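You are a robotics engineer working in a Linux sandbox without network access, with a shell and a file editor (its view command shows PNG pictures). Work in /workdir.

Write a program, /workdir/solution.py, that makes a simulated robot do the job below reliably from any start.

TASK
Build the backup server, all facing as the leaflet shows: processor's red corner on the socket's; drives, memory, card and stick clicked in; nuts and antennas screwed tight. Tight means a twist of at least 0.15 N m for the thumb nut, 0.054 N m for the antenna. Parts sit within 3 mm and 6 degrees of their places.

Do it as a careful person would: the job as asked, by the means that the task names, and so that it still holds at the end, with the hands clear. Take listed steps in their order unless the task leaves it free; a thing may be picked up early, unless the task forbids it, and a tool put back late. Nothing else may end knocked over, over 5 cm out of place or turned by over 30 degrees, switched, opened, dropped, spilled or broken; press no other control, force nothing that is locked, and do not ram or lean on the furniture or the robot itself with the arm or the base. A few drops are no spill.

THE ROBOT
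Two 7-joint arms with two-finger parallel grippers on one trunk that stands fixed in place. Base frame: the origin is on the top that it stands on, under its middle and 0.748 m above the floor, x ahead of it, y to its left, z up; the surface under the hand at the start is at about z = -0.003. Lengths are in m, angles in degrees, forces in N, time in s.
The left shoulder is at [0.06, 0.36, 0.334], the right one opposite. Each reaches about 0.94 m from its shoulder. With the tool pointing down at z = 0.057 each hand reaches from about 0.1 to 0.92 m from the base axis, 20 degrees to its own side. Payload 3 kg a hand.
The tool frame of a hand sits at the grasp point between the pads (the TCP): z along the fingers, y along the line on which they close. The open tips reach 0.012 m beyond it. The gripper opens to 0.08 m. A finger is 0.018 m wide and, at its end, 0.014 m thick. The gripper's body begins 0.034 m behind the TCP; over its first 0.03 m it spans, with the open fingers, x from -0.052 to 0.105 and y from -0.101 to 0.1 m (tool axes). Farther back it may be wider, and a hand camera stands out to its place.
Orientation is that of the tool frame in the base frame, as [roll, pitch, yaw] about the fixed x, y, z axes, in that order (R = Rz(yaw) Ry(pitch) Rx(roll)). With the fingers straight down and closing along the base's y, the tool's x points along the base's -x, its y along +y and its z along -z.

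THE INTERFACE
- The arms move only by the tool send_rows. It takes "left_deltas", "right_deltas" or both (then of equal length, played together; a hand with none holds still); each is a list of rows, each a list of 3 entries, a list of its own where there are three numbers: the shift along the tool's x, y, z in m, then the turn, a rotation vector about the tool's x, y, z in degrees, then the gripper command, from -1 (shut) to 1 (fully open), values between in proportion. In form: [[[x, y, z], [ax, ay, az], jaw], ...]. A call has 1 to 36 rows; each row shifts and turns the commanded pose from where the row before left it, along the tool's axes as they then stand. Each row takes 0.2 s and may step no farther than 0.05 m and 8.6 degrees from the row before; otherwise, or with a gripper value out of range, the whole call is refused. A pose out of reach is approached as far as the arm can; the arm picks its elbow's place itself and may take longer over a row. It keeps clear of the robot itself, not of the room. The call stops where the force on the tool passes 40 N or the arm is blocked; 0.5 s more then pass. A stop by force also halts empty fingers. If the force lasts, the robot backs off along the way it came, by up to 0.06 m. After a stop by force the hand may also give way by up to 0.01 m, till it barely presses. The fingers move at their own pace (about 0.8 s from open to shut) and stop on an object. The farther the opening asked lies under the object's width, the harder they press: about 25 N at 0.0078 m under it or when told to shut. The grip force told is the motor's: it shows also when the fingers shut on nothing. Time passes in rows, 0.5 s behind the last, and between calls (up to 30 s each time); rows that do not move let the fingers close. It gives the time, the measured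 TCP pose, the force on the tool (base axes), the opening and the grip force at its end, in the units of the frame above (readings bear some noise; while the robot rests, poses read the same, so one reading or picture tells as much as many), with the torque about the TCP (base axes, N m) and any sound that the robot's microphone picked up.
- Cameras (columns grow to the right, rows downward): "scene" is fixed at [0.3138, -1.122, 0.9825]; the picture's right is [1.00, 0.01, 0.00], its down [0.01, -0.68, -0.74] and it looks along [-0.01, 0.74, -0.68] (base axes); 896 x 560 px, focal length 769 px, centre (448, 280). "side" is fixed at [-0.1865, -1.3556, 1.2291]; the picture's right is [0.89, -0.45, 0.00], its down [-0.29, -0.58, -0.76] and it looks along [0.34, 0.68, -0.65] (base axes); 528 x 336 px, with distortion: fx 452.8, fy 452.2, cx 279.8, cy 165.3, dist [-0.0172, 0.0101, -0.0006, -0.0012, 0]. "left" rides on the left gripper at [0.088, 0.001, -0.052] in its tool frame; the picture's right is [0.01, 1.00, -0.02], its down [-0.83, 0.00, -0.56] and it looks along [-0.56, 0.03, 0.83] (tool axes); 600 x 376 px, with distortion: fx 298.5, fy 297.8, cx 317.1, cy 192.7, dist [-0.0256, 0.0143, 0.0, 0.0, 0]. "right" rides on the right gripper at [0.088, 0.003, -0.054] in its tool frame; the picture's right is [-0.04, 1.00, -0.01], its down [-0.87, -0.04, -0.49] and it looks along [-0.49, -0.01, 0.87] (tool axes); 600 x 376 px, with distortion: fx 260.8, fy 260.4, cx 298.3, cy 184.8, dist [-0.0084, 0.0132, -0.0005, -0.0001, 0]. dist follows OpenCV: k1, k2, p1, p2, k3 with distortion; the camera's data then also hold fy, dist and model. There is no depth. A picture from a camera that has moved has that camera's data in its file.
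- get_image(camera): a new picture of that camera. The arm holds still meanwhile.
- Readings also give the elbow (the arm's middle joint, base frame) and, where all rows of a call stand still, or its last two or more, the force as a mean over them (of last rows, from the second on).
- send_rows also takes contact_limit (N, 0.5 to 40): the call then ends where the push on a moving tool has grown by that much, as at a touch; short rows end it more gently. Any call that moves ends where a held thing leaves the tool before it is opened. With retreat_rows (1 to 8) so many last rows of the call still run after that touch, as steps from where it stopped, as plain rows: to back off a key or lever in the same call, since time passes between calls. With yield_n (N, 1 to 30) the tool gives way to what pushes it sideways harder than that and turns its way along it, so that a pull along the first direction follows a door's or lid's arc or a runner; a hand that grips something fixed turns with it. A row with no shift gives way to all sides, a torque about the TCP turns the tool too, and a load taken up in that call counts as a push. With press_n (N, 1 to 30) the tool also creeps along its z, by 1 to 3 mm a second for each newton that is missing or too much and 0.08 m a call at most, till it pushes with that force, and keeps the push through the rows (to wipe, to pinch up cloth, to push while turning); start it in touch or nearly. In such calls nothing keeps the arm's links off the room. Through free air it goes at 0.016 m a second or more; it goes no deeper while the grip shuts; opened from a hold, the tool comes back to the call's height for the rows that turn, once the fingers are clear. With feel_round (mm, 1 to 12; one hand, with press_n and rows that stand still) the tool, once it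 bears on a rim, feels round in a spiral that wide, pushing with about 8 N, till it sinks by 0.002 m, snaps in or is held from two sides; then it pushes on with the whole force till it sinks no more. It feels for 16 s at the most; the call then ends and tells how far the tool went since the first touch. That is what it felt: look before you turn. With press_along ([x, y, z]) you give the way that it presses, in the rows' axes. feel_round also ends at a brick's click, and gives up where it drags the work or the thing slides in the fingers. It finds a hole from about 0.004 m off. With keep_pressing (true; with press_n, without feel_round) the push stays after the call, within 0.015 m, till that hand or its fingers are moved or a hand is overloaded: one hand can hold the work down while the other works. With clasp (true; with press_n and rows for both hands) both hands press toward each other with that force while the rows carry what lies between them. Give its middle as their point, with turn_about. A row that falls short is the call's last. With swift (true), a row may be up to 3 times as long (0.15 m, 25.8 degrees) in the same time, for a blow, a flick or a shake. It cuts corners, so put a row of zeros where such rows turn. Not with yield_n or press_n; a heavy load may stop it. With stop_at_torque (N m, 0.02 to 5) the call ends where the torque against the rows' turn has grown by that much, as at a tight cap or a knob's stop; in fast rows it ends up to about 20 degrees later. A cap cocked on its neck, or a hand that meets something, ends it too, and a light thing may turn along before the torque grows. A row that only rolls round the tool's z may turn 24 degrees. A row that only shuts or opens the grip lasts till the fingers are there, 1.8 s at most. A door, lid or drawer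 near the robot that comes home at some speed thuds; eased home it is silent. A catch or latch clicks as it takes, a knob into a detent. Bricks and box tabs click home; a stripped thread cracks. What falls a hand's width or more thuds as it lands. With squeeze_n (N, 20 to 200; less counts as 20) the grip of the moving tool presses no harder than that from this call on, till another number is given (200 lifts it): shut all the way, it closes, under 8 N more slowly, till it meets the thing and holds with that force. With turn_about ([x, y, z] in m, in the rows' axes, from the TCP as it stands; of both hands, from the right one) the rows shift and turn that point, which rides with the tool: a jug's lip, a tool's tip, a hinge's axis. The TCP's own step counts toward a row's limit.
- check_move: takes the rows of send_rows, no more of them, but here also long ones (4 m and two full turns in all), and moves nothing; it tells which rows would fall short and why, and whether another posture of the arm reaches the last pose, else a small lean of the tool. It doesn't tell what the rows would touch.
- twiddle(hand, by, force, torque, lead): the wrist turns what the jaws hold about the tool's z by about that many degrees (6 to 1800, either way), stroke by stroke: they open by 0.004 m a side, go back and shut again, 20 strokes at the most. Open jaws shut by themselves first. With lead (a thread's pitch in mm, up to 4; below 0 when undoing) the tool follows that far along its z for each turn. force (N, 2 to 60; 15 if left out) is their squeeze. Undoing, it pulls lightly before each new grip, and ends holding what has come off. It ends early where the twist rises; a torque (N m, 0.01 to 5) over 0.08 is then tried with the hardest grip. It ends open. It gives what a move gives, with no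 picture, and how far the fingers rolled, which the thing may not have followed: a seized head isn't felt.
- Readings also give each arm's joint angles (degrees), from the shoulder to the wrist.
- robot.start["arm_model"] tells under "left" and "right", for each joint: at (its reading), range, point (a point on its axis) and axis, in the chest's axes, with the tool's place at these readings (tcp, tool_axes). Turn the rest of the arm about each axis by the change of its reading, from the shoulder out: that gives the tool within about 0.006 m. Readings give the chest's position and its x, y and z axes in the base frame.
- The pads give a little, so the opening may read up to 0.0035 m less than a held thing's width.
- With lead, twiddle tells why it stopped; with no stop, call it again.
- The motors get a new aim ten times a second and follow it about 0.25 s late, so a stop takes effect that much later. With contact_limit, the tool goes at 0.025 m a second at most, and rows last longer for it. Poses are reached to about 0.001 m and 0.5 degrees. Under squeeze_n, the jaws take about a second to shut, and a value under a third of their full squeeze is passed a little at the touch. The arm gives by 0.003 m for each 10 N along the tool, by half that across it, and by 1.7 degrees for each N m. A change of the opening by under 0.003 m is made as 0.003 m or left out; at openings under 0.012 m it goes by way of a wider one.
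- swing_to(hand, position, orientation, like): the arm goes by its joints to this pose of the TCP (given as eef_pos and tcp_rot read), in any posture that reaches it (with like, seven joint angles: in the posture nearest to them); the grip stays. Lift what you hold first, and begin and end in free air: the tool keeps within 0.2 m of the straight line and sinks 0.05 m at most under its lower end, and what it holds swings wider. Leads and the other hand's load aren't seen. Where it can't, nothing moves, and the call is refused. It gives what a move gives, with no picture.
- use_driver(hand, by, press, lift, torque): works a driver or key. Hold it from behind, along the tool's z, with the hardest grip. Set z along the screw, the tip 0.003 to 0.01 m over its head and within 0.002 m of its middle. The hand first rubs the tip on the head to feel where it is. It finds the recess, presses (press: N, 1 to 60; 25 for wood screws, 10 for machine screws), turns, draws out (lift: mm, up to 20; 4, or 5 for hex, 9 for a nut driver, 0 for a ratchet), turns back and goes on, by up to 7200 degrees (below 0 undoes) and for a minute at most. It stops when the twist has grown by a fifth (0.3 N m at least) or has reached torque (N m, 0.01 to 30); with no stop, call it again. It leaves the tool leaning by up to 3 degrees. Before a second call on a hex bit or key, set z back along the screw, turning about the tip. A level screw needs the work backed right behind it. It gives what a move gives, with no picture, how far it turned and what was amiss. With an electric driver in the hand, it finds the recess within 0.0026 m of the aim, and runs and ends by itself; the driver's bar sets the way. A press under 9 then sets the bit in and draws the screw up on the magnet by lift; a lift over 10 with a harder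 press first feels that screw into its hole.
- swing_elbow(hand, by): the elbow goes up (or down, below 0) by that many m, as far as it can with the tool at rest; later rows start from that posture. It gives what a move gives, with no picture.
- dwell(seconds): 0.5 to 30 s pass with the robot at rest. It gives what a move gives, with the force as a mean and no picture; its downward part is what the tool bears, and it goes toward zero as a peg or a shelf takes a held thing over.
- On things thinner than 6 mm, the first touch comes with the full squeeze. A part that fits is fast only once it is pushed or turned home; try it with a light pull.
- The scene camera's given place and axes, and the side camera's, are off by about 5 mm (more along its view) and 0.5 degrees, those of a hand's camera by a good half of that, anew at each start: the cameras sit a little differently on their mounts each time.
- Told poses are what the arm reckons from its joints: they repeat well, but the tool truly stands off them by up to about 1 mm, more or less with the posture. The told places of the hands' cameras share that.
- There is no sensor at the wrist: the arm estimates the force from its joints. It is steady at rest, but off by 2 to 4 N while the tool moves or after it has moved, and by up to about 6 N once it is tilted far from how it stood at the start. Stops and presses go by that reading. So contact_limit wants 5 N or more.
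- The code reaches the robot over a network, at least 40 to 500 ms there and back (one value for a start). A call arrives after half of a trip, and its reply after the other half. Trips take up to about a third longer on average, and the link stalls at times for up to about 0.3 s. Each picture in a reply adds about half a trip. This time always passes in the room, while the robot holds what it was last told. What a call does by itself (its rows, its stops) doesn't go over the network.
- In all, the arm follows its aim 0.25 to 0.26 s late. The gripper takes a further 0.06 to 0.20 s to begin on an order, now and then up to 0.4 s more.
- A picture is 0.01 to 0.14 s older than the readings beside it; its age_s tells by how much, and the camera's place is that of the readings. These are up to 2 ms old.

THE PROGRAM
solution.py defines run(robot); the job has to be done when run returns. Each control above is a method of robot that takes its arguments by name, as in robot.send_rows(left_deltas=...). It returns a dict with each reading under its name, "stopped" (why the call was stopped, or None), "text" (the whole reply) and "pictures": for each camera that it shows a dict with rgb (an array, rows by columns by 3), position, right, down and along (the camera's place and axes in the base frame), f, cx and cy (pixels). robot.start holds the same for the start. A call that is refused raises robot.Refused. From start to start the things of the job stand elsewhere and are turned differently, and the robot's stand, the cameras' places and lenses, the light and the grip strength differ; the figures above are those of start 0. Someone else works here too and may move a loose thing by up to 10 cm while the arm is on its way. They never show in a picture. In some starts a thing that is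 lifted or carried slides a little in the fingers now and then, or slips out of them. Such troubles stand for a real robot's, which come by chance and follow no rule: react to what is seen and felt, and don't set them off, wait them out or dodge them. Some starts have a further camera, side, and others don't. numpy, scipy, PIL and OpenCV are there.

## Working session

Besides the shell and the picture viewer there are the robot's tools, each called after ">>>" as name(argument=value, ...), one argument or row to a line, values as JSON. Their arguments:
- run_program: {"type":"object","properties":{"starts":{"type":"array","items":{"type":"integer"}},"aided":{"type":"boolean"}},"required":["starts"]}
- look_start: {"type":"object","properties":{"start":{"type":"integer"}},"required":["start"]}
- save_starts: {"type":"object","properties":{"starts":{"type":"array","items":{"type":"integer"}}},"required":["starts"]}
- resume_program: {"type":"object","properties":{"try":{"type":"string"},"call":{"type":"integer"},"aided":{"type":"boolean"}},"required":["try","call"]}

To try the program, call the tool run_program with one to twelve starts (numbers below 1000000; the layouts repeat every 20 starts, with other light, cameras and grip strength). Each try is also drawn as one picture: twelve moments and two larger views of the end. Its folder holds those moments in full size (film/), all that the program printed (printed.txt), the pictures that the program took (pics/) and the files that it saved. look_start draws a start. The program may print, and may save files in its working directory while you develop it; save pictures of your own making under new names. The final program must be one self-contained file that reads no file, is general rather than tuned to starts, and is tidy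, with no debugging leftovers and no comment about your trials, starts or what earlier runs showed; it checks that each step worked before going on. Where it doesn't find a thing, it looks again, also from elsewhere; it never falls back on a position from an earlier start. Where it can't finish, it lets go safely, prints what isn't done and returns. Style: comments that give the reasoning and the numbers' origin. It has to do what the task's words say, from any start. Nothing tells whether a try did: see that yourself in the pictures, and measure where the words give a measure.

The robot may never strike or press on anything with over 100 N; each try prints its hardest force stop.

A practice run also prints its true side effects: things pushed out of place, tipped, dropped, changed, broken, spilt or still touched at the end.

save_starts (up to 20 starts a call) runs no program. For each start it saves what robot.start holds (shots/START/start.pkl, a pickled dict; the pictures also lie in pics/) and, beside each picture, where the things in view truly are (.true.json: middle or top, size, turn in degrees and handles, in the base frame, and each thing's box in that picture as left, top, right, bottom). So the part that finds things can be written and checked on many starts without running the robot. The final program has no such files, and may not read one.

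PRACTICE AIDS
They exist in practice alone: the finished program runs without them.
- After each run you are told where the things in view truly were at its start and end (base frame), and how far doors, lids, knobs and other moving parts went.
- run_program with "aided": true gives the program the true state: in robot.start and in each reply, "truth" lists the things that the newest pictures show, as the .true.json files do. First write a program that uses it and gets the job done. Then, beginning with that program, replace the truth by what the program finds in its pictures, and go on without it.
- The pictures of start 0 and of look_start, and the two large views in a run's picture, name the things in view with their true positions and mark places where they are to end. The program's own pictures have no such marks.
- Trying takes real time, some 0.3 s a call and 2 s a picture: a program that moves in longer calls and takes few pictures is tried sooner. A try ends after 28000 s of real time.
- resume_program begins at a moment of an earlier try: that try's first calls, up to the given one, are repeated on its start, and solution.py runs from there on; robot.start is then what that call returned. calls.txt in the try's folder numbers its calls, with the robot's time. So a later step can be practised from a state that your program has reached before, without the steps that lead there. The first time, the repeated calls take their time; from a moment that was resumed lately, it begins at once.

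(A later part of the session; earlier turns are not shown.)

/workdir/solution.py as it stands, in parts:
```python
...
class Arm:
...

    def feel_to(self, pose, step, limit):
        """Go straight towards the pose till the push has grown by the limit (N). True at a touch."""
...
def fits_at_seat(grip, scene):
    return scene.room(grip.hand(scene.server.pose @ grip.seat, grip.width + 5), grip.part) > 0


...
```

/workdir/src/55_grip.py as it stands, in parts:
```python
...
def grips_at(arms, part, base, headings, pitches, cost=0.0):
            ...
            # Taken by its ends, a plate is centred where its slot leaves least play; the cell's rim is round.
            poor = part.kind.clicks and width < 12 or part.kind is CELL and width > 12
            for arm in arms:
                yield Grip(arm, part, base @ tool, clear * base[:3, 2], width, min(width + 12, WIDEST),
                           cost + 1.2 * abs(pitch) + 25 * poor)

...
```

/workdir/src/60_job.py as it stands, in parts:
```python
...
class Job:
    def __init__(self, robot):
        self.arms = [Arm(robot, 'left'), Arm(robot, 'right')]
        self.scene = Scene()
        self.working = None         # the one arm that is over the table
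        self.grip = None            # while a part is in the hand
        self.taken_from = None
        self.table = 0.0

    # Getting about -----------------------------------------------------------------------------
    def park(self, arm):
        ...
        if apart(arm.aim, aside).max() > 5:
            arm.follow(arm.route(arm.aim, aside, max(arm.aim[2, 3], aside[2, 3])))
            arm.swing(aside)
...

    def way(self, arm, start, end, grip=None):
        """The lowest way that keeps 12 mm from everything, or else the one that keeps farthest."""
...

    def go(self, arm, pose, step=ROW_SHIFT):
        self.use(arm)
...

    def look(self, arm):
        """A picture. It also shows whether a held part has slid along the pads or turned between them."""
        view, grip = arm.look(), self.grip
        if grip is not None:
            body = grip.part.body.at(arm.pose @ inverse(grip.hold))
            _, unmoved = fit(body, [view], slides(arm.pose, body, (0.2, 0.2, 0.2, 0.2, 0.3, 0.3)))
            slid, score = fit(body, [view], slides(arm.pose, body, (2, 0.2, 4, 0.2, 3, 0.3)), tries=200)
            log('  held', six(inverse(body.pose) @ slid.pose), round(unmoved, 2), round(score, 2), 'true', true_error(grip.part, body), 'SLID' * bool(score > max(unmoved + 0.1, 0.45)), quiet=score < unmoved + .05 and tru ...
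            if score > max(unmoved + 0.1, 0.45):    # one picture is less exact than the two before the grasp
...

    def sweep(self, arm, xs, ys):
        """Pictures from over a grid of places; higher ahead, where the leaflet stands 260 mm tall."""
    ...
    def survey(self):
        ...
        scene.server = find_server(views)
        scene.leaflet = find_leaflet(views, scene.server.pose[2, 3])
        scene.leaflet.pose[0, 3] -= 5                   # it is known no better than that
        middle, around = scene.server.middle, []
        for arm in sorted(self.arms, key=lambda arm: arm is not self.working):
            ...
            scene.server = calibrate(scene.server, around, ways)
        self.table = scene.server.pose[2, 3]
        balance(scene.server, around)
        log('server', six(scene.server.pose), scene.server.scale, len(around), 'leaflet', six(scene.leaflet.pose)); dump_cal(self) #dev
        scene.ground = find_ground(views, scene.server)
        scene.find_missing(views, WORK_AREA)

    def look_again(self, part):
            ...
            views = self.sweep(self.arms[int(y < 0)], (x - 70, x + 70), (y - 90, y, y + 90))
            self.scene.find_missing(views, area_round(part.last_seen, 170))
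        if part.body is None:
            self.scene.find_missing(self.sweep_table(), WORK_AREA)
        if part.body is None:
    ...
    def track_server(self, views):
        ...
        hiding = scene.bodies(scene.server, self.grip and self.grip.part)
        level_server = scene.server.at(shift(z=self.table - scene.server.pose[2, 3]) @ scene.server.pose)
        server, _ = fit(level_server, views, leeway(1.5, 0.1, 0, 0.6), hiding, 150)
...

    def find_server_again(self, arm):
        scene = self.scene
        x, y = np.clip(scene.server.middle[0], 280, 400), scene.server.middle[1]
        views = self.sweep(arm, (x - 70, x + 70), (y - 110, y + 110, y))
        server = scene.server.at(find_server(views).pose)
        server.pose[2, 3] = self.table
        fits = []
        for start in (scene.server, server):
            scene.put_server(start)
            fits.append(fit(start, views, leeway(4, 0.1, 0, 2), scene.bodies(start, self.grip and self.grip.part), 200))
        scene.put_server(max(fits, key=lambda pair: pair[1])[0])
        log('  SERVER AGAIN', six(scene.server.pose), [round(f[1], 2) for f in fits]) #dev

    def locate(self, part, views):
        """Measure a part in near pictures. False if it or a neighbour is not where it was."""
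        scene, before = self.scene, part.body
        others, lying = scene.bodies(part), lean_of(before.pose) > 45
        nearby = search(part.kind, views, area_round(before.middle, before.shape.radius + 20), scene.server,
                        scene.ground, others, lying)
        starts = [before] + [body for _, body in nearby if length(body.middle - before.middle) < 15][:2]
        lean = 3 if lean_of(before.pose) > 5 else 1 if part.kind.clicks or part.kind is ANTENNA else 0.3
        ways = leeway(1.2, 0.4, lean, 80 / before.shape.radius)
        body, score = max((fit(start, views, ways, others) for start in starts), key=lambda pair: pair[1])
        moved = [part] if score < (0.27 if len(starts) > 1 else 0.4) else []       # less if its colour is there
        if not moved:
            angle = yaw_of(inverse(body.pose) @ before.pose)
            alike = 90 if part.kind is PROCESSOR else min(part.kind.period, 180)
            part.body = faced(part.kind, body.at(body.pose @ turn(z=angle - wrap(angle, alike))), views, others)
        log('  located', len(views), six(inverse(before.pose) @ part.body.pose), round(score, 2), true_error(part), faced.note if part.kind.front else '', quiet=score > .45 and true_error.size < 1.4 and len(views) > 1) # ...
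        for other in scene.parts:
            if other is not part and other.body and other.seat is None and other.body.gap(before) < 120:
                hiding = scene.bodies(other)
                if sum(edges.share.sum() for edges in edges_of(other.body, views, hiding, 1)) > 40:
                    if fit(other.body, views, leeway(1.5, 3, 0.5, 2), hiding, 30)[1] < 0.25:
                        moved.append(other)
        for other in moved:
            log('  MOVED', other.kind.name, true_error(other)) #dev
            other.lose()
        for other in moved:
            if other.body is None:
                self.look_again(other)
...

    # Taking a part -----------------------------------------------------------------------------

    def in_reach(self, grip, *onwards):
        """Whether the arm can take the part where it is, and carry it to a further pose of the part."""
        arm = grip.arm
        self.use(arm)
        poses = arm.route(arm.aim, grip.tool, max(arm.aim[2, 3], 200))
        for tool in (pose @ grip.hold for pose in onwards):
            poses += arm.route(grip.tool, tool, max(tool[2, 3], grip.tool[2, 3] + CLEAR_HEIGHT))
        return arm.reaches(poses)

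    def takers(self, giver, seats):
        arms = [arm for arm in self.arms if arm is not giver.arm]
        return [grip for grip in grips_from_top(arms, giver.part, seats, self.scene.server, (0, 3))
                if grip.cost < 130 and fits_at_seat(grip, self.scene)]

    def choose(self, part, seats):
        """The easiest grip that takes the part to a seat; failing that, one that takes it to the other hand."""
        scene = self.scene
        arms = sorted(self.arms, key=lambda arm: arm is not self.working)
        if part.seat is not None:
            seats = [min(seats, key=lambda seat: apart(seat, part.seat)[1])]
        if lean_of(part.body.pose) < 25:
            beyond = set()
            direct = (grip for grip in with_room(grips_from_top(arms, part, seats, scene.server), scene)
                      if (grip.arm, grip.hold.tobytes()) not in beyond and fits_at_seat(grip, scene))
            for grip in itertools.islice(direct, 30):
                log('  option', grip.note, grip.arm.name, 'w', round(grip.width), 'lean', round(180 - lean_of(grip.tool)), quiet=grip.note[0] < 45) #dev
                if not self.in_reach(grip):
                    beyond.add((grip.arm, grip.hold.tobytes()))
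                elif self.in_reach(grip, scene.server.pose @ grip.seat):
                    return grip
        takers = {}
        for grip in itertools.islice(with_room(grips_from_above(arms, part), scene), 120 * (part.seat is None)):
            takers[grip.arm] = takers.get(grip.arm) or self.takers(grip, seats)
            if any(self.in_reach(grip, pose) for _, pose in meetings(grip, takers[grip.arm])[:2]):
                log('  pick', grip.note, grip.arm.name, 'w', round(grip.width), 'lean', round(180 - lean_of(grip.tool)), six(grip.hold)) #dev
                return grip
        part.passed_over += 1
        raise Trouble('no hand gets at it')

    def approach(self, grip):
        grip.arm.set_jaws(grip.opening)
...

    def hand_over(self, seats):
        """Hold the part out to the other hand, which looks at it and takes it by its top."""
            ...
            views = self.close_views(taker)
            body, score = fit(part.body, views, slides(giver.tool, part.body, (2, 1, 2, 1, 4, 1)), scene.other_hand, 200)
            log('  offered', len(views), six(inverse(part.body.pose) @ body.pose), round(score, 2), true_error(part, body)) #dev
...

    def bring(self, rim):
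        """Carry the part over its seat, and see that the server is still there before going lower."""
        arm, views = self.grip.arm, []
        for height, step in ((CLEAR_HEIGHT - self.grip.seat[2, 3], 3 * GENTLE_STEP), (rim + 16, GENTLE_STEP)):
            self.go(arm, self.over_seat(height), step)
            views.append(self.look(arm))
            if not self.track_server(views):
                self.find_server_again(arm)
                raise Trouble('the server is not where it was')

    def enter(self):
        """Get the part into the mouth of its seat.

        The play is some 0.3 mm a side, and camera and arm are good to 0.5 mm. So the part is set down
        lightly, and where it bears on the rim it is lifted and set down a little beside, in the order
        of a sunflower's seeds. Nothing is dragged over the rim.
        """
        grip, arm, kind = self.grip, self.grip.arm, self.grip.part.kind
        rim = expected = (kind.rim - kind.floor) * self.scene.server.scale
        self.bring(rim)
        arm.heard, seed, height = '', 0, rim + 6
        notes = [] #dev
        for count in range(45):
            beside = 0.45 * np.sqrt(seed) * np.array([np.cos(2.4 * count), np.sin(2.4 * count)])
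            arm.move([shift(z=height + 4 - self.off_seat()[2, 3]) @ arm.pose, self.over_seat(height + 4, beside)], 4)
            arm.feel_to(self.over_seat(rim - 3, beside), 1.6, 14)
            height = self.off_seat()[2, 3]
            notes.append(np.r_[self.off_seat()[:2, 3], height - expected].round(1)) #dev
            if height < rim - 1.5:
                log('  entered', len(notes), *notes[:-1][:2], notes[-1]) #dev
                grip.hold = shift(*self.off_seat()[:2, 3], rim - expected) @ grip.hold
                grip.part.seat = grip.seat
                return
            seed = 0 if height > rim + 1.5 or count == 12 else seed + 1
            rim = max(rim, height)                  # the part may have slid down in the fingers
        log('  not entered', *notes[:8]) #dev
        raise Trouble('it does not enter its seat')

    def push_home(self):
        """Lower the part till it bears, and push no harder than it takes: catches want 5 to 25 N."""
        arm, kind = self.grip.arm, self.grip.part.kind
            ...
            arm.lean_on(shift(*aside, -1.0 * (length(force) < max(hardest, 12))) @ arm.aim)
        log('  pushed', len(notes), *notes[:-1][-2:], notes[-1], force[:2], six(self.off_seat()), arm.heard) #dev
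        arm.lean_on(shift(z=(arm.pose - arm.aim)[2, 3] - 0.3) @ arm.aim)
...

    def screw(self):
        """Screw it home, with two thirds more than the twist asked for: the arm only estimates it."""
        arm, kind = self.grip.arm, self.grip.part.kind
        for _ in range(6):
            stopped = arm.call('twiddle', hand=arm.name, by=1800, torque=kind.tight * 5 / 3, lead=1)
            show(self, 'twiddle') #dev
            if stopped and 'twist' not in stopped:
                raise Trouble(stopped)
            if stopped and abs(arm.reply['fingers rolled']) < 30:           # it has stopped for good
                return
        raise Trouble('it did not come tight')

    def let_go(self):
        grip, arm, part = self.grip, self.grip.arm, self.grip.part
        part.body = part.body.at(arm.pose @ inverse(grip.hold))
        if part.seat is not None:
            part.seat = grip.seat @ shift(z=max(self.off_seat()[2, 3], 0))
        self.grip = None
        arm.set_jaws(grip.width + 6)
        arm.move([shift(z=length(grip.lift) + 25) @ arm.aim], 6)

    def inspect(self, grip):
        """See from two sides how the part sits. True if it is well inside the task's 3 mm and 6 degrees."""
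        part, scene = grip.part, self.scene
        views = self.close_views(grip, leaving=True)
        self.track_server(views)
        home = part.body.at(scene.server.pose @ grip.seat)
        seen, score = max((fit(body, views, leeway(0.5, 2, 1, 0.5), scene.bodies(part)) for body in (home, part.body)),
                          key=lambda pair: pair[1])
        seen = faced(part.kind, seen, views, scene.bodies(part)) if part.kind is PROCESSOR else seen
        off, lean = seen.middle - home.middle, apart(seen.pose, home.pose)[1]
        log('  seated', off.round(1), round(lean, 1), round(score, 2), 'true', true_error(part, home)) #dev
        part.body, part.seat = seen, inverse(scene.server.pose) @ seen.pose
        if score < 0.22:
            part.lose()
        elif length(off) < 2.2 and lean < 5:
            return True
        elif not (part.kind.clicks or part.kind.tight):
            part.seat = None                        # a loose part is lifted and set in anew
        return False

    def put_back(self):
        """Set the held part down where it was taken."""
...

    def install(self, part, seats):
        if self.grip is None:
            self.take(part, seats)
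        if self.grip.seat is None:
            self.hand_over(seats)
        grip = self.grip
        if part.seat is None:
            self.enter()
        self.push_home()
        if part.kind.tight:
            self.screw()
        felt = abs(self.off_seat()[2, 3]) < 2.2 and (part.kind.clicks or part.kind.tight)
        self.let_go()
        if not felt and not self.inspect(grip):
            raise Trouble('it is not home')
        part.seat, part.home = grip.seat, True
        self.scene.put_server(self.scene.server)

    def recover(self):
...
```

```bash
cd /workdir && cat > /tmp/e1.py <<'EOF'
exec(open('/workdir/dev/ed.py').read())
sub('55','''            poor = part.kind.clicks and width < 12 or part.kind is CELL and width > 12
''','''            poor = 25 * (part.kind.clicks and width < 12) + 50 * (part.kind is CELL and width > 12)
''')
sub('55','cost + 1.2 * abs(pitch) + 25 * poor)','cost + 1.2 * abs(pitch) + poor)')
sub('55','''    return scene.room(grip.hand(scene.server.pose @ grip.seat, grip.width + 5), grip.part) > 0
''','''    """Whether the hand has 1.5 mm to spare at the seat; the fingertips alone may come lower than that."""
    hand = grip.hand(scene.server.pose @ grip.seat, grip.width + 5)
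    return scene.room([one.at(shift(z=1.5 * (one.shape is FINGER)) @ one.pose) for one in hand], grip.part) > 1.5
''')

sub('60','''        self.scene = Scene()
''','''        self.scene = Scene([arm.shoulder for arm in self.arms])
''')
sub('60','''        self.taken_from = None
        self.table = 0.0
''','''        self.taken_from = None
''')
sub('60','arm.route(arm.aim, aside, max(arm.aim[2, 3], aside[2, 3]))','arm.route(arm.aim, aside, aside[2, 3])')
between('60','    def way(self','    def go(self','''    def clear_height(self, arm, pose, grip):
        """The height of the tool at which it and its load pass over everything but the leaflet."""
        return CLEAR_HEIGHT + pose[2, 3] - min(body.bottom for body in self.moving(arm, pose, grip))

    def way(self, arm, start, end, grip=None):
        """The lowest way that keeps 12 mm from everything, or else the one that keeps farthest."""
        def room(pose):
            return self.scene.room(self.moving(arm, pose, grip), grip and grip.part)

        def ways():
            if length((end - start)[:2, 3]) < 120:
                yield [], arm.route(start, end), []
                lowest = max(start[2, 3], end[2, 3])
            else:
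                lowest = max(self.clear_height(arm, pose, grip) for pose in (start, end))
            for height, straight in itertools.product(lowest + np.array([0, 40, 90, 150, 220]), (0, 50)):
                a, b = (shift(z=np.clip(height - pose[2, 3], 0, straight)) @ pose for pose in (start, end))
                yield [a] * bool(straight), arm.route(a, b, height), [end] * bool(straight)

        tried, enough = [], min(12, room(start) - 0.5, room(end) - 0.5)
        for up, across, down in ways():
            tried.append((up + across + down, min(map(room, across))))
            if tried[-1][1] > enough:
                break
        if best(tried)[1] < min(enough, 5): log('  TIGHT WAY', round(best(tried)[1], 1), round(enough, 1)) #dev
        return best(tried)[0]

''')
between('60','    def look(self, arm):','    def sweep(self','''    def look(self, arm):
        view = arm.look()
        if self.grip is not None:
            self.grip.part.body = self.grip.part.body.at(arm.pose @ inverse(self.grip.hold))
            view.load = [self.grip.part.body]
        return view

''')
sub('60','''        scene.leaflet = find_leaflet(views, scene.server.pose[2, 3])
        scene.leaflet.pose[0, 3] -= 5                   # it is known no better than that
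''','''        leaflet = find_leaflet(views, scene.server.pose[2, 3])
        scene.fixed.append(leaflet.at(shift(x=-5) @ leaflet.pose))      # it is known no better than that
''')
sub('60','''        self.table = scene.server.pose[2, 3]
''','''        scene.table = scene.server.pose[2, 3]
''')
sub('60',"six(scene.leaflet.pose)","six(leaflet.pose)")
sub('60','''        scene.ground = find_ground(views, scene.server)
''','''        scene.ground, scene.first_views = find_ground(views, scene.server), views
''')
sub('60','''            self.scene.find_missing(views, area_round(part.last_seen, 170))
''','''            self.scene.find_missing(views, area_round(part.last_seen, 170), anywhere=True)
''')
sub('60','''self.scene.find_missing(self.sweep_table(), WORK_AREA)''','''self.scene.find_missing(self.sweep_table(), WORK_AREA, anywhere=True)''')
sub('60','shift(z=self.table - scene','shift(z=scene.table - scene')
between('60','    def find_server_again(','    # Taking a part','''    def find_server_again(self, arm):
        scene = self.scene
        x, y = np.clip(scene.server.middle[0], 280, 400), scene.server.middle[1]
        views = self.sweep(arm, (x - 70, x + 70), (y - 110, y + 110, y))
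        server = scene.server.at(find_server(views).pose)
        server.pose[2, 3] = scene.table
        fits = []
        for start in (scene.server, server):
            scene.put_server(start)
            fits.append(fit(start, views, leeway(4, 0.1, 0, 2), scene.bodies(start, self.grip and self.grip.part), 200))
        scene.put_server(best(fits)[0])
        log('  SERVER AGAIN', six(scene.server.pose), [round(f[1], 2) for f in fits]) #dev

    def measure_near(self, part, views):
        """The part as near pictures show it, or None if they do not show it where it was."""
        scene, kind, before = self.scene, part.kind, part.body
        others, area = scene.bodies(part), area_round(before.middle, before.shape.radius + 20)
        fits, enough = [scene.measure(faced(kind, before, views, others), views, others, 1.2, True)], 0.4
        for attitudes in (UPRIGHT, kind.fallen):
            for body, _ in scene.search(kind, views, area, others, attitudes):
                if length(body.middle - before.middle) < 15:
                    fits.append(scene.measure(body, views, others, 1.2, True))
                    enough = 0.27                               # less will do where its colour is there
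            if best(fits)[1] > 0.45 and lean_of(before.pose) < 45:
                break
        body, score = best(fits)
        self.note = round(score, 2), len(fits), round(lean_of(body.pose)) #dev
        if score < enough:
            return None
        if lean_of(body.pose) < 8:                              # it leans in its slot, and the fingers will right it
            body = scene.settled(body)
        angle = yaw_of(inverse(body.pose) @ before.pose)        # of its like faces, keep the one that was planned with
        alike = 90 if kind is PROCESSOR else min(kind.period, 180)
        return faced(kind, body.at(body.pose @ turn(z=angle - wrap(angle, alike))), views, others)

    def has_left(self, part, views):
        """Whether the pictures show enough of a part's place to tell that it is not there."""
        hiding = self.scene.bodies(part)
        if sum(edges.share.sum() for edges in edges_of(part.body, views, hiding, 1)) < 40:
            return False
        return fit(part.body, views, leeway(2, 5, 1, 3), hiding, 100)[1] < 0.25

    def locate(self, part, views):
        """Measure a part in near pictures. False if it or a neighbour is not where it was."""
        scene, before = self.scene, part.body
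        body = self.measure_near(part, views)
        part.body = body or before
        log('  located', len(views), six(inverse(before.pose) @ part.body.pose), *self.note, true_error(part), faced.note if part.kind.front else '', quiet=self.note[0] > .42 and true_error.size < 1.4 and len(views) > 1 and not self.note[2]) #dev
        gone = [other for other in scene.parts if other is not part and other.body and other.seat is None
                and other.body.gap(before) < 120 and self.has_left(other, views)] + [part] * (body is None)
        for other in gone:
            log('  MOVED', other.kind.name, true_error(other)) #dev
            scene.refuted += [(other.kind, other.body.middle)] * (other is part)
            other.lose()
        for other in gone:
            if other.body is None:
                self.look_again(other)
        return not gone and (apart(before.pose, part.body.pose) < (12, 16)).all()

''')
between('60','    def in_reach(','    def hand_over(','''    def in_reach(self, grip, *onwards):
        """Whether the arm can take the part where it is, and carry it to a further pose of the part."""
        arm = grip.arm
        self.use(arm)
        poses = arm.route(arm.aim, grip.tool, self.clear_height(arm, grip.tool, None))
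        for pose in onwards:
            poses += arm.route(grip.tool, pose @ grip.hold, self.clear_height(arm, grip.tool, grip))
        return arm.reaches(poses)

    def takers(self, giver, seats):
        arms = [arm for arm in self.arms if arm is not giver.arm]
        grips = sorted(grips_from_top(arms, giver.part, seats, self.scene.server, (0, 3)), key=lambda grip: grip.cost)
        cheapest = {}                                           # of the seats that one hold can go to
        for grip in grips:
            if grip.cost < 170 and grip.hold.tobytes() not in cheapest and fits_at_seat(grip, self.scene):
                cheapest[grip.hold.tobytes()] = grip
        return list(cheapest.values())

    def choose(self, part, seats):
        """The easiest grip that takes the part to a seat; failing that, one that takes it to the other hand."""
        scene, higher = self.scene, (0,)
        arms = sorted(self.arms, key=lambda arm: arm is not self.working)
        if part.seat is not None:
            seats, higher = [min(seats, key=lambda seat: apart(seat, part.seat)[1])], (0, 2)
        if lean_of(part.body.pose) < 50:
            beyond = set()
            direct = (grip for grip in with_room(grips_from_top(arms, part, seats, scene.server, higher), scene)
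                      if (grip.arm, grip.hold.tobytes()) not in beyond and fits_at_seat(grip, scene))
            for grip in itertools.islice(direct, 60):
                log('  option', grip.note, grip.arm.name, 'w', round(grip.width), 'lean', round(180 - lean_of(grip.tool)), 'along', round(grip.hold[0, 3]), quiet=grip.note[0] < 70) #dev
                if not self.in_reach(grip):
                    beyond.add((grip.arm, grip.hold.tobytes()))
                elif self.in_reach(grip, scene.server.pose @ grip.seat):
                    return grip
        takers = {}
        for grip in itertools.islice(with_room(grips_from_above(arms, part), scene), 120 * (part.seat is None)):
            takers[grip.arm] = takers.get(grip.arm) or self.takers(grip, seats)
            if any(self.in_reach(grip, pose) for _, pose in meetings(grip, takers[grip.arm])[:2]):
                log('  pick', grip.note, grip.arm.name, 'w', round(grip.width), 'lean', round(180 - lean_of(grip.tool)), six(grip.hold)) #dev
                return grip
        part.passed_over += 1
        raise Trouble('no hand gets at it')

    def approach(self, grip):
        grip.arm.set_jaws(grip.opening)
        self.go(grip.arm, grip.hover, GENTLE_STEP)

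    def close_on(self, grip):
        """From the hover, go over the part and shut the fingers."""
        arm, part = grip.arm, grip.part
        part.missed.append(grip.tool)                           # till it is known to have worked
        if arm.feel_to(grip.tool, 4, 15) and apart(arm.pose, grip.tool)[0] > 2:
            raise Trouble('the fingers met something')
        held = inverse(arm.pose) @ part.body.pose
        arm.set_jaws(0)
        log('  width', round(arm.width, 1), round(grip.width, 1), arm.reply[arm.name + '_grasp_force'], arm.force, quiet=abs(arm.width - grip.width + 1) < 1.5) #dev
        if not max(grip.width - 4.5, 0.9) < arm.width < grip.width + 2.5:       # the pads give by up to 3.5 mm
            raise Trouble('the fingers did not close on it')
        part.missed.pop()
        # Closing has centred the part between the pads and laid it flat against them.
        across = (held @ grip.hold)[:3, 1]
        held = nudged(held, np.r_[0, -(held @ grip.hold)[1, 3], 0, np.degrees(np.cross(across, [0, 1, 0]))], np.zeros(3))
        grip.hold, grip.width, self.grip = inverse(held), arm.width, grip

    def lift_out(self):
        """Draw the part out of its holder, twisting it to and fro: if it jammed, the light mat would come along."""
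        arm, shape = self.grip.arm, self.grip.part.kind.shape
        twist = min(4.5, np.degrees(0.8 / shape.high[0]))       # its ends move by a little more than the slot's play
        steps = [(0, 0, 0.6 * row, 0, 0, twist * np.sin(row * np.pi / 3)) for row in range(1, 25)] + [(0, 0, 24, 0, 0, 0)]
        arm.move([nudged(arm.aim, np.array(step), self.grip.part.body.middle) for step in steps], 2.5)

    def take(self, part, seats):
        for _ in range(4):
            if part.body is None:
                self.look_again(part)
            grip = self.choose(part, seats)
            views = [] if part.seat is not None else self.close_views(grip)
            if not views or self.locate(part, views):
                break
        else:
            raise Trouble('its place stays in doubt')
        self.approach(grip)
        score = fit(part.body, [grip.arm.look()], leeway(0.7, 0.5, 1.5, 1), self.scene.bodies(part))[1]
        log('  pre', round(score, 2), true_error(part), quiet=score > .38 and true_error.size < 1.6) #dev
        if score < 0.3 and part.seat is None:                   # someone may have moved it just now
            views = self.close_views(grip)
            if views and not self.locate(part, views):
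                raise Trouble('it was moved')
            self.approach(grip)
        self.close_on(grip)
        if part.seat is None:
            self.taken_from = part.body.pose
            self.lift_out()

''')
sub('60','slides(giver.tool, part.body, (2, 1, 2, 1, 4, 1)), scene.other_hand, 200)','''leeway_about(giver.tool, part.body, (2, 1, 2, 1, 4, 1)),
                              scene.other_hand, 200)''')
between('60','    def bring(','    def push_home(','''    def bring(self, rim):
        """Carry the part over its seat, and see that the server is still there before going lower."""
        arm, views = self.grip.arm, []
        for height, step in ((CLEAR_HEIGHT - self.grip.seat[2, 3], 3 * GENTLE_STEP), (rim + 16, GENTLE_STEP)):
            self.go(arm, self.over_seat(height), step)
            views.append(self.look(arm))
            if not self.track_server(views):
                before = self.scene.server.pose
                self.find_server_again(arm)
                if apart(before, self.scene.server.pose).max() > 3:
                    raise Trouble('the server is not where it was')
                self.go(arm, self.over_seat(height), step)

    def enter(self):
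        """Get the part into the mouth of its seat.

        The play is some 0.3 mm a side, and camera and arm are good to 0.5 mm. So the part is set down
        lightly, and where it bears on the rim it is lifted and set down a little beside, in the order
        of a sunflower's seeds. Nothing is dragged over the rim.
        """
        grip, arm, kind = self.grip, self.grip.arm, self.grip.part.kind
        rim = expected = (kind.rim - kind.floor) * self.scene.server.scale
        self.bring(rim)
        seed, height, probes = 0, rim + 6, []
        notes = [] #dev
        for count in range(45):
            beside = 0.45 * np.sqrt(seed) * np.array([np.cos(2.4 * count), np.sin(2.4 * count)])
            if probes and min(probes)[0] < rim - 2.5:           # as the rim has turned out, that one was in
                beside, probes = min(probes)[1:], []
            arm.move([shift(z=max(height, rim) + 4 - self.off_seat()[2, 3]) @ arm.pose,
                      self.over_seat(max(height, rim) + 4, beside)], 4)
            arm.feel_to(self.over_seat(rim - min(5.5, expected + 1.5), beside), 1.6, 14)
            height = self.off_seat()[2, 3]
            notes.append(np.r_[self.off_seat()[:2, 3], height - expected].round(1)) #dev
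            if height < rim - min(2.5, 0.55 * expected) or 'snap' in arm.heard:
                log('  entered', len(notes), *notes[:-1][:2], notes[-1], quiet=len(notes) < 3) #dev
                grip.hold = shift(*self.off_seat()[:2, 3], rim - expected) @ grip.hold
                grip.part.seat = grip.seat
                return
            probes.append((height, *beside))
            seed = 0 if height > rim + 1.5 or count == 12 else seed + 1
            rim = max(rim, height)                              # the part may have slid down in the fingers
        log('  not entered', *notes[:8]) #dev
        raise Trouble('it does not enter its seat')

''')
sub('60',"log('  pushed', len(notes), *notes[:-1][-2:], notes[-1], force[:2], six(self.off_seat()), arm.heard) #dev","log('  pushed', len(notes), *notes[:-1][-2:], notes[-1], force[:2], six(self.off_seat()), arm.heard, quiet=len(notes) < 12 and abs(height) < 1.2) #dev")
between('60','    def screw(','    def put_back(','''    def screw(self):
        """Screw it home, with two thirds more than the twist asked for: the arm only estimates it.

        True if that took two turns or more, as a thread does that has been met squarely.
        """
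        arm, rolled = self.grip.arm, 0
        for _ in range(6):
            stopped = arm.call('twiddle', hand=arm.name, by=1800, force=25, lead=1,
                               torque=self.grip.part.kind.tight * 5 / 3)
            show(self, 'twiddle') #dev
            rolled += arm.reply.get('fingers rolled', 0)
            if stopped and 'torque asked for' not in stopped:
                self.grip.part.missed.append(arm.pose)
                raise Trouble(stopped)
            if stopped:
                return rolled > 720
        raise Trouble('it did not come tight')

    def let_go(self):
        grip, arm, part = self.grip, self.grip.arm, self.grip.part
        part.body = part.body.at(arm.pose @ inverse(grip.hold))
        if part.seat is not None:
            part.seat = grip.seat @ shift(z=max(self.off_seat()[2, 3], 0))
            self.scene.put_server(self.scene.server)
        self.grip = None
        arm.set_jaws(grip.width + 6)
        arm.move([shift(z=length(grip.lift) + 25) @ arm.aim], 6)

    def inspect(self, grip):
        """See from two sides how the part sits. True if it is well inside the task's 3 mm and 6 degrees."""
        part, scene, kind = grip.part, self.scene, grip.part.kind
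        views = self.close_views(grip, leaving=True)
        self.track_server(views)
        home, others = part.body.at(scene.server.pose @ grip.seat), scene.bodies(part)
        seen, score = best(fit(faced(kind, body, views, others) if kind is PROCESSOR else body, views, ways, others)
                           for body in (home, part.body) for ways in (leeway(0.4, 0.4, 0.3, 0.5), leeway(1, 2, 2, 1)))
        off, angle = seen.middle - home.middle, lean_of(seen.pose) if kind.tight else apart(seen.pose, home.pose)[1]
        log('  seated', off.round(1), round(angle, 1), round(score, 2), 'true', true_error(part, home), quiet=length(off) < 1.2 and angle < 2 and score > .4 and true_error.size < 1.5) #dev
        if score < 0.25:
            part.lose()
        elif length(off) < 2.2 and angle < 4.5:
            return True
        elif (kind.clicks or kind.tight) and length(off[:2]) < 3:
            part.seat = grip.seat @ shift(z=max(off[2], 0))
            scene.put_server(scene.server)
        else:
            part.body, part.seat = seen, None       # it is lifted and set in anew
        return False

''')
between('60','    def install(','    def fill(','''    def install(self, part, seats):
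        if self.grip is None:
            self.take(part, seats)
        if self.grip.seat is None:
            self.hand_over(seats)
        grip, kind = self.grip, part.kind
        if part.seat is None:
            for arm in self.arms:
                arm.heard = ''
            self.enter()
        self.push_home()
        if kind.tight and not grip.screws:          # it stands on its post till a hand comes that can screw it
            self.let_go()
            return self.install(part, seats)
        # The processor's socket is too shallow to go by feel alone.
        felt = self.screw() if kind.tight else abs(self.off_seat()[2, 3]) < 1.5 and kind is not PROCESSOR
        self.let_go()
        if not felt and not self.inspect(grip):
            raise Trouble('it is not home')
        part.seat, part.home = grip.seat, True
        self.scene.put_server(self.scene.server)

    def recover(self):
        """After a trouble, get the hand into free air and find out what has become of its part."""
        arm, grip = self.working, self.grip
        if arm is None:
            return
        arm.follow([arm.pose])
        if grip is not None and arm.width < grip.width / 2:
            off = self.off_seat() if grip.seat is not None else shift(x=np.inf)
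            if length(off[:2, 3]) < 3 and off[2, 3] < grip.part.kind.rim - grip.part.kind.floor + 20:
                grip.part.seat = grip.seat          # it may have dropped into its seat
            else:
                grip.part.body, self.grip = grip.part.body.at(arm.pose @ inverse(grip.hold)), None
                grip.part.lose()
        if self.grip is not None and grip.part.seat is not None:
            self.let_go()
            self.inspect(grip)
        elif arm.aim[2, 3] < CLEAR_HEIGHT:
            if self.grip is None:
                arm.set_jaws(max(arm.opening, arm.width + 6))
            arm.rise(40)

''')
sub('60','''        arm.move([shift(z=length(grip.lift) + 25) @ arm.aim], 6)
''','''        arm.rise(length(grip.lift) + 25)
''')
sub('50','''    def feel_to(self''','''    def rise(self, height):
        """Go straight up. If a joint's end is in the way, the elbow is swung elsewhere first."""
        above = shift(z=height) @ self.aim
        for swing in (0.08, -0.16):
            self.follow([above], 6)
            if apart(self.pose, above).max() < 15:
                return
            self.follow([self.pose])
            self.call('swing_elbow', hand=self.name, by=swing)
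        self.move([above], 6)

    def feel_to(self''')
sub('60','''        for step in (self.recover, lambda: self.grip and self.put_back(), lambda: self.use(None)):
            try:
                if self.working is not None:
                    step()
''','''        for step in (self.recover, lambda: self.grip and self.put_back(), lambda: self.use(None)):
            try:
                step()
''')
EOF
python3 /tmp/e1.py && cat >> dev/log.py <<'EOF'
class TimeUp(BaseException): pass
CAP = 2400
_log = log
def log(*a, quiet=False):
    _log(*a, quiet=quiet)
    if REC.t > CAP: raise TimeUp()
_run = run
def run(robot):
    try: _run(robot)
    except TimeUp: print('TIME UP'); _log('TIME UP')
    _log('END %ds' % REC.t)
EOF
cat > dev/dry.py <<'EOF'

def _dry(self, kind, place):
    scene = self.scene; seats = [scene.seat(kind, place, a) for a in range(0, 360, kind.period)]
    for attempt in range(len(kind.places)):
        part = min((o for o in scene.parts if o.kind is kind and not o.home), key=lambda o: (o.passed_over, o.body.middle[0] if o.body else 0))
        if part.body is None: raise Trouble('missing')
        n = REC.n
        try:
            for k in range(2):
                g = self.choose(part, seats)
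                log('PLAN', kind.name, part.body.middle[:2].round(), g.note, g.arm.name[0], 'w%d lean%d along%d' % (g.width, round(180 - lean_of(g.tool)), round(g.hold[0, 3])), 'calls', REC.n - n, 'HANDOVER' * (g.seat is None), 'r%d' % length(g.arm.wrist(scene.server.pose @ g.seat @ g.hold)) if kind.tight and g.seat is not None else '', quiet=g.note[0] < 70 and REC.n - n < 8 and g.seat is not None)
                part.seat = g.seat if g.seat is not None else seats[0]; scene.put_server(scene.server)
                if not kind.tight or g.screws: break
            part.home = True
            return
        except Trouble as t: log('PLAN FAIL', kind.name, part.body.middle[:2].round(), t, REC.n - n)
    part.seat = seats[0]; part.home = True; scene.put_server(scene.server)
Job.fill = _dry
EOF
dev/build.sh rec.py log.py dry.py && python3 -m pyflakes solution.py 2>/dev/null | head; grep -n "spun(\|slides(\|self.table\|scene.leaflet" src/*.py | cut -c1-140
```

```text
src/20_geom.py:176:    def spun(self, angle, axis=UP):
src/45_find.py:175:        self.table = -np.inf        # its height
src/45_find.py:188:        heights = [one.bottom - self.table - (HOLDER_TOP if one.shape in (PALM, CAMERA) else -4) for one in bodies]
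src/45_find.py:204:        body = body.spun(np.degrees(np.arccos(min(upmost[2], 1))), unit(np.cross(upmost, UP)))
src/45_find.py:205:        over = min(body.bottom - self.table - np.array([0, MAT, PEDESTAL]) * body.scale, key=abs)
src/45_find.py:244:            body = resting(kind, scale, attitude, self.table + floor * scale)
src/45_find.py:251:            body, score = best(self.measure(faced(kind, body.spun(yaw), views, known), views, known, 2.0, anywhere)
```

```bash
cd /workdir && cat > /tmp/e1.py <<'EOF'
exec(open('/workdir/dev/ed.py').read())
between('60','    def measure_near(','    def has_left(','''    def measure_near(self, part, views):
        """The part as near pictures show it, or None if they do not show it where it was."""
        scene, kind, before = self.scene, part.kind, part.body
        others, area = scene.bodies(part), area_round(before.middle, before.shape.radius + 20)
        (body, score), enough = scene.measure(faced(kind, before, views, others), views, others, 1.2, True), 0.4
        for attitudes in (UPRIGHT, kind.fallen):
            for start, _ in scene.search(kind, views, area, others, attitudes):
                if length(start.middle - before.middle) < 15:
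                    other, enough = scene.measure(start, views, others, 1.2, True), 0.27    # its colour is there
                    body, score = other if other[1] > score + 0.02 else (body, score)
            if score > 0.45 and lean_of(before.pose) < 45:
                break
        self.note = round(score, 2), enough, round(lean_of(body.pose)) #dev
        if score < enough:
            return None
        if lean_of(body.pose) < 8:                              # it leans in its slot, and the fingers will right it
            body = scene.settled(body)
        angle = yaw_of(inverse(body.pose) @ before.pose)        # of its like faces, keep the one that was planned with
        alike = 180 if lean_of(body.pose) > 45 else 90 if kind is PROCESSOR else min(kind.period, 180)
        return faced(kind, body.at(body.pose @ turn(z=angle - wrap(angle, alike))), views, others)

''')
EOF
python3 /tmp/e1.py; cat > dev/t_near.py <<'EOF'
exec(open('/workdir/dev/closeups.py').read())
SH=[np.array([60,360*s,334.]) for s in (1,-1)]
def one(run):
    out=[]; rng=np.random.default_rng(1)
    for kind in LEAFLET_ORDER:
        try: NV=near_views(run,kind,1)
        except Exception: continue
        for views,b,S in NV:
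            W=pickle.load(open(run+'/cal.pk','rb'))
            if len(W)<4: continue
            for v in views: v.mount.white=W[3][v.hand]
            job=Job.__new__(Job); job.scene=sc=Scene(SH); sc.server=S; sc.table=S.pose[2,3]; sc.ground=np.ones(level(WORK_AREA,0).shape[:2],np.float32)
            left=[x for x in true_parts([t for t in views[0].truth+views[1].truth if 'centre' in t],S.scale) if length(x[1].middle-b.middle)>3]; 
            sc.fixed+=[x[1] for x in left]
            part=[p for p in sc.parts if p.kind is kind][0]; part.body=b.at(shift(*rng.normal(size=2),0)@b.pose).spun(rng.normal()*2); t=time.time()
            m=job.measure_near(part,views[:2])
            out.append((kind.name,run[-11:],np.r_[six(inverse(b.pose)@m.pose) if m else np.full(6,99),job.note,time.time()-t]))
    return out
R=sum(pmap(one,RUNS),[])
for k in LEAFLET_ORDER:
    A=np.array([r[2] for r in R if r[0]==k.name])
    if len(A): print(k.name,len(A),'max',abs(A).max(0)[[0,1,2,5,8,9]].round(1),'rms',np.sqrt((A**2).mean(0))[[0,1,2,5]],'minscore',A[:,6].min())
EOF
dev/build.sh rec.py log.py dry.py; (python3 dev/t_near.py > /tmp/near.txt 2>&1 &) ; echo started
```

```text
started
```

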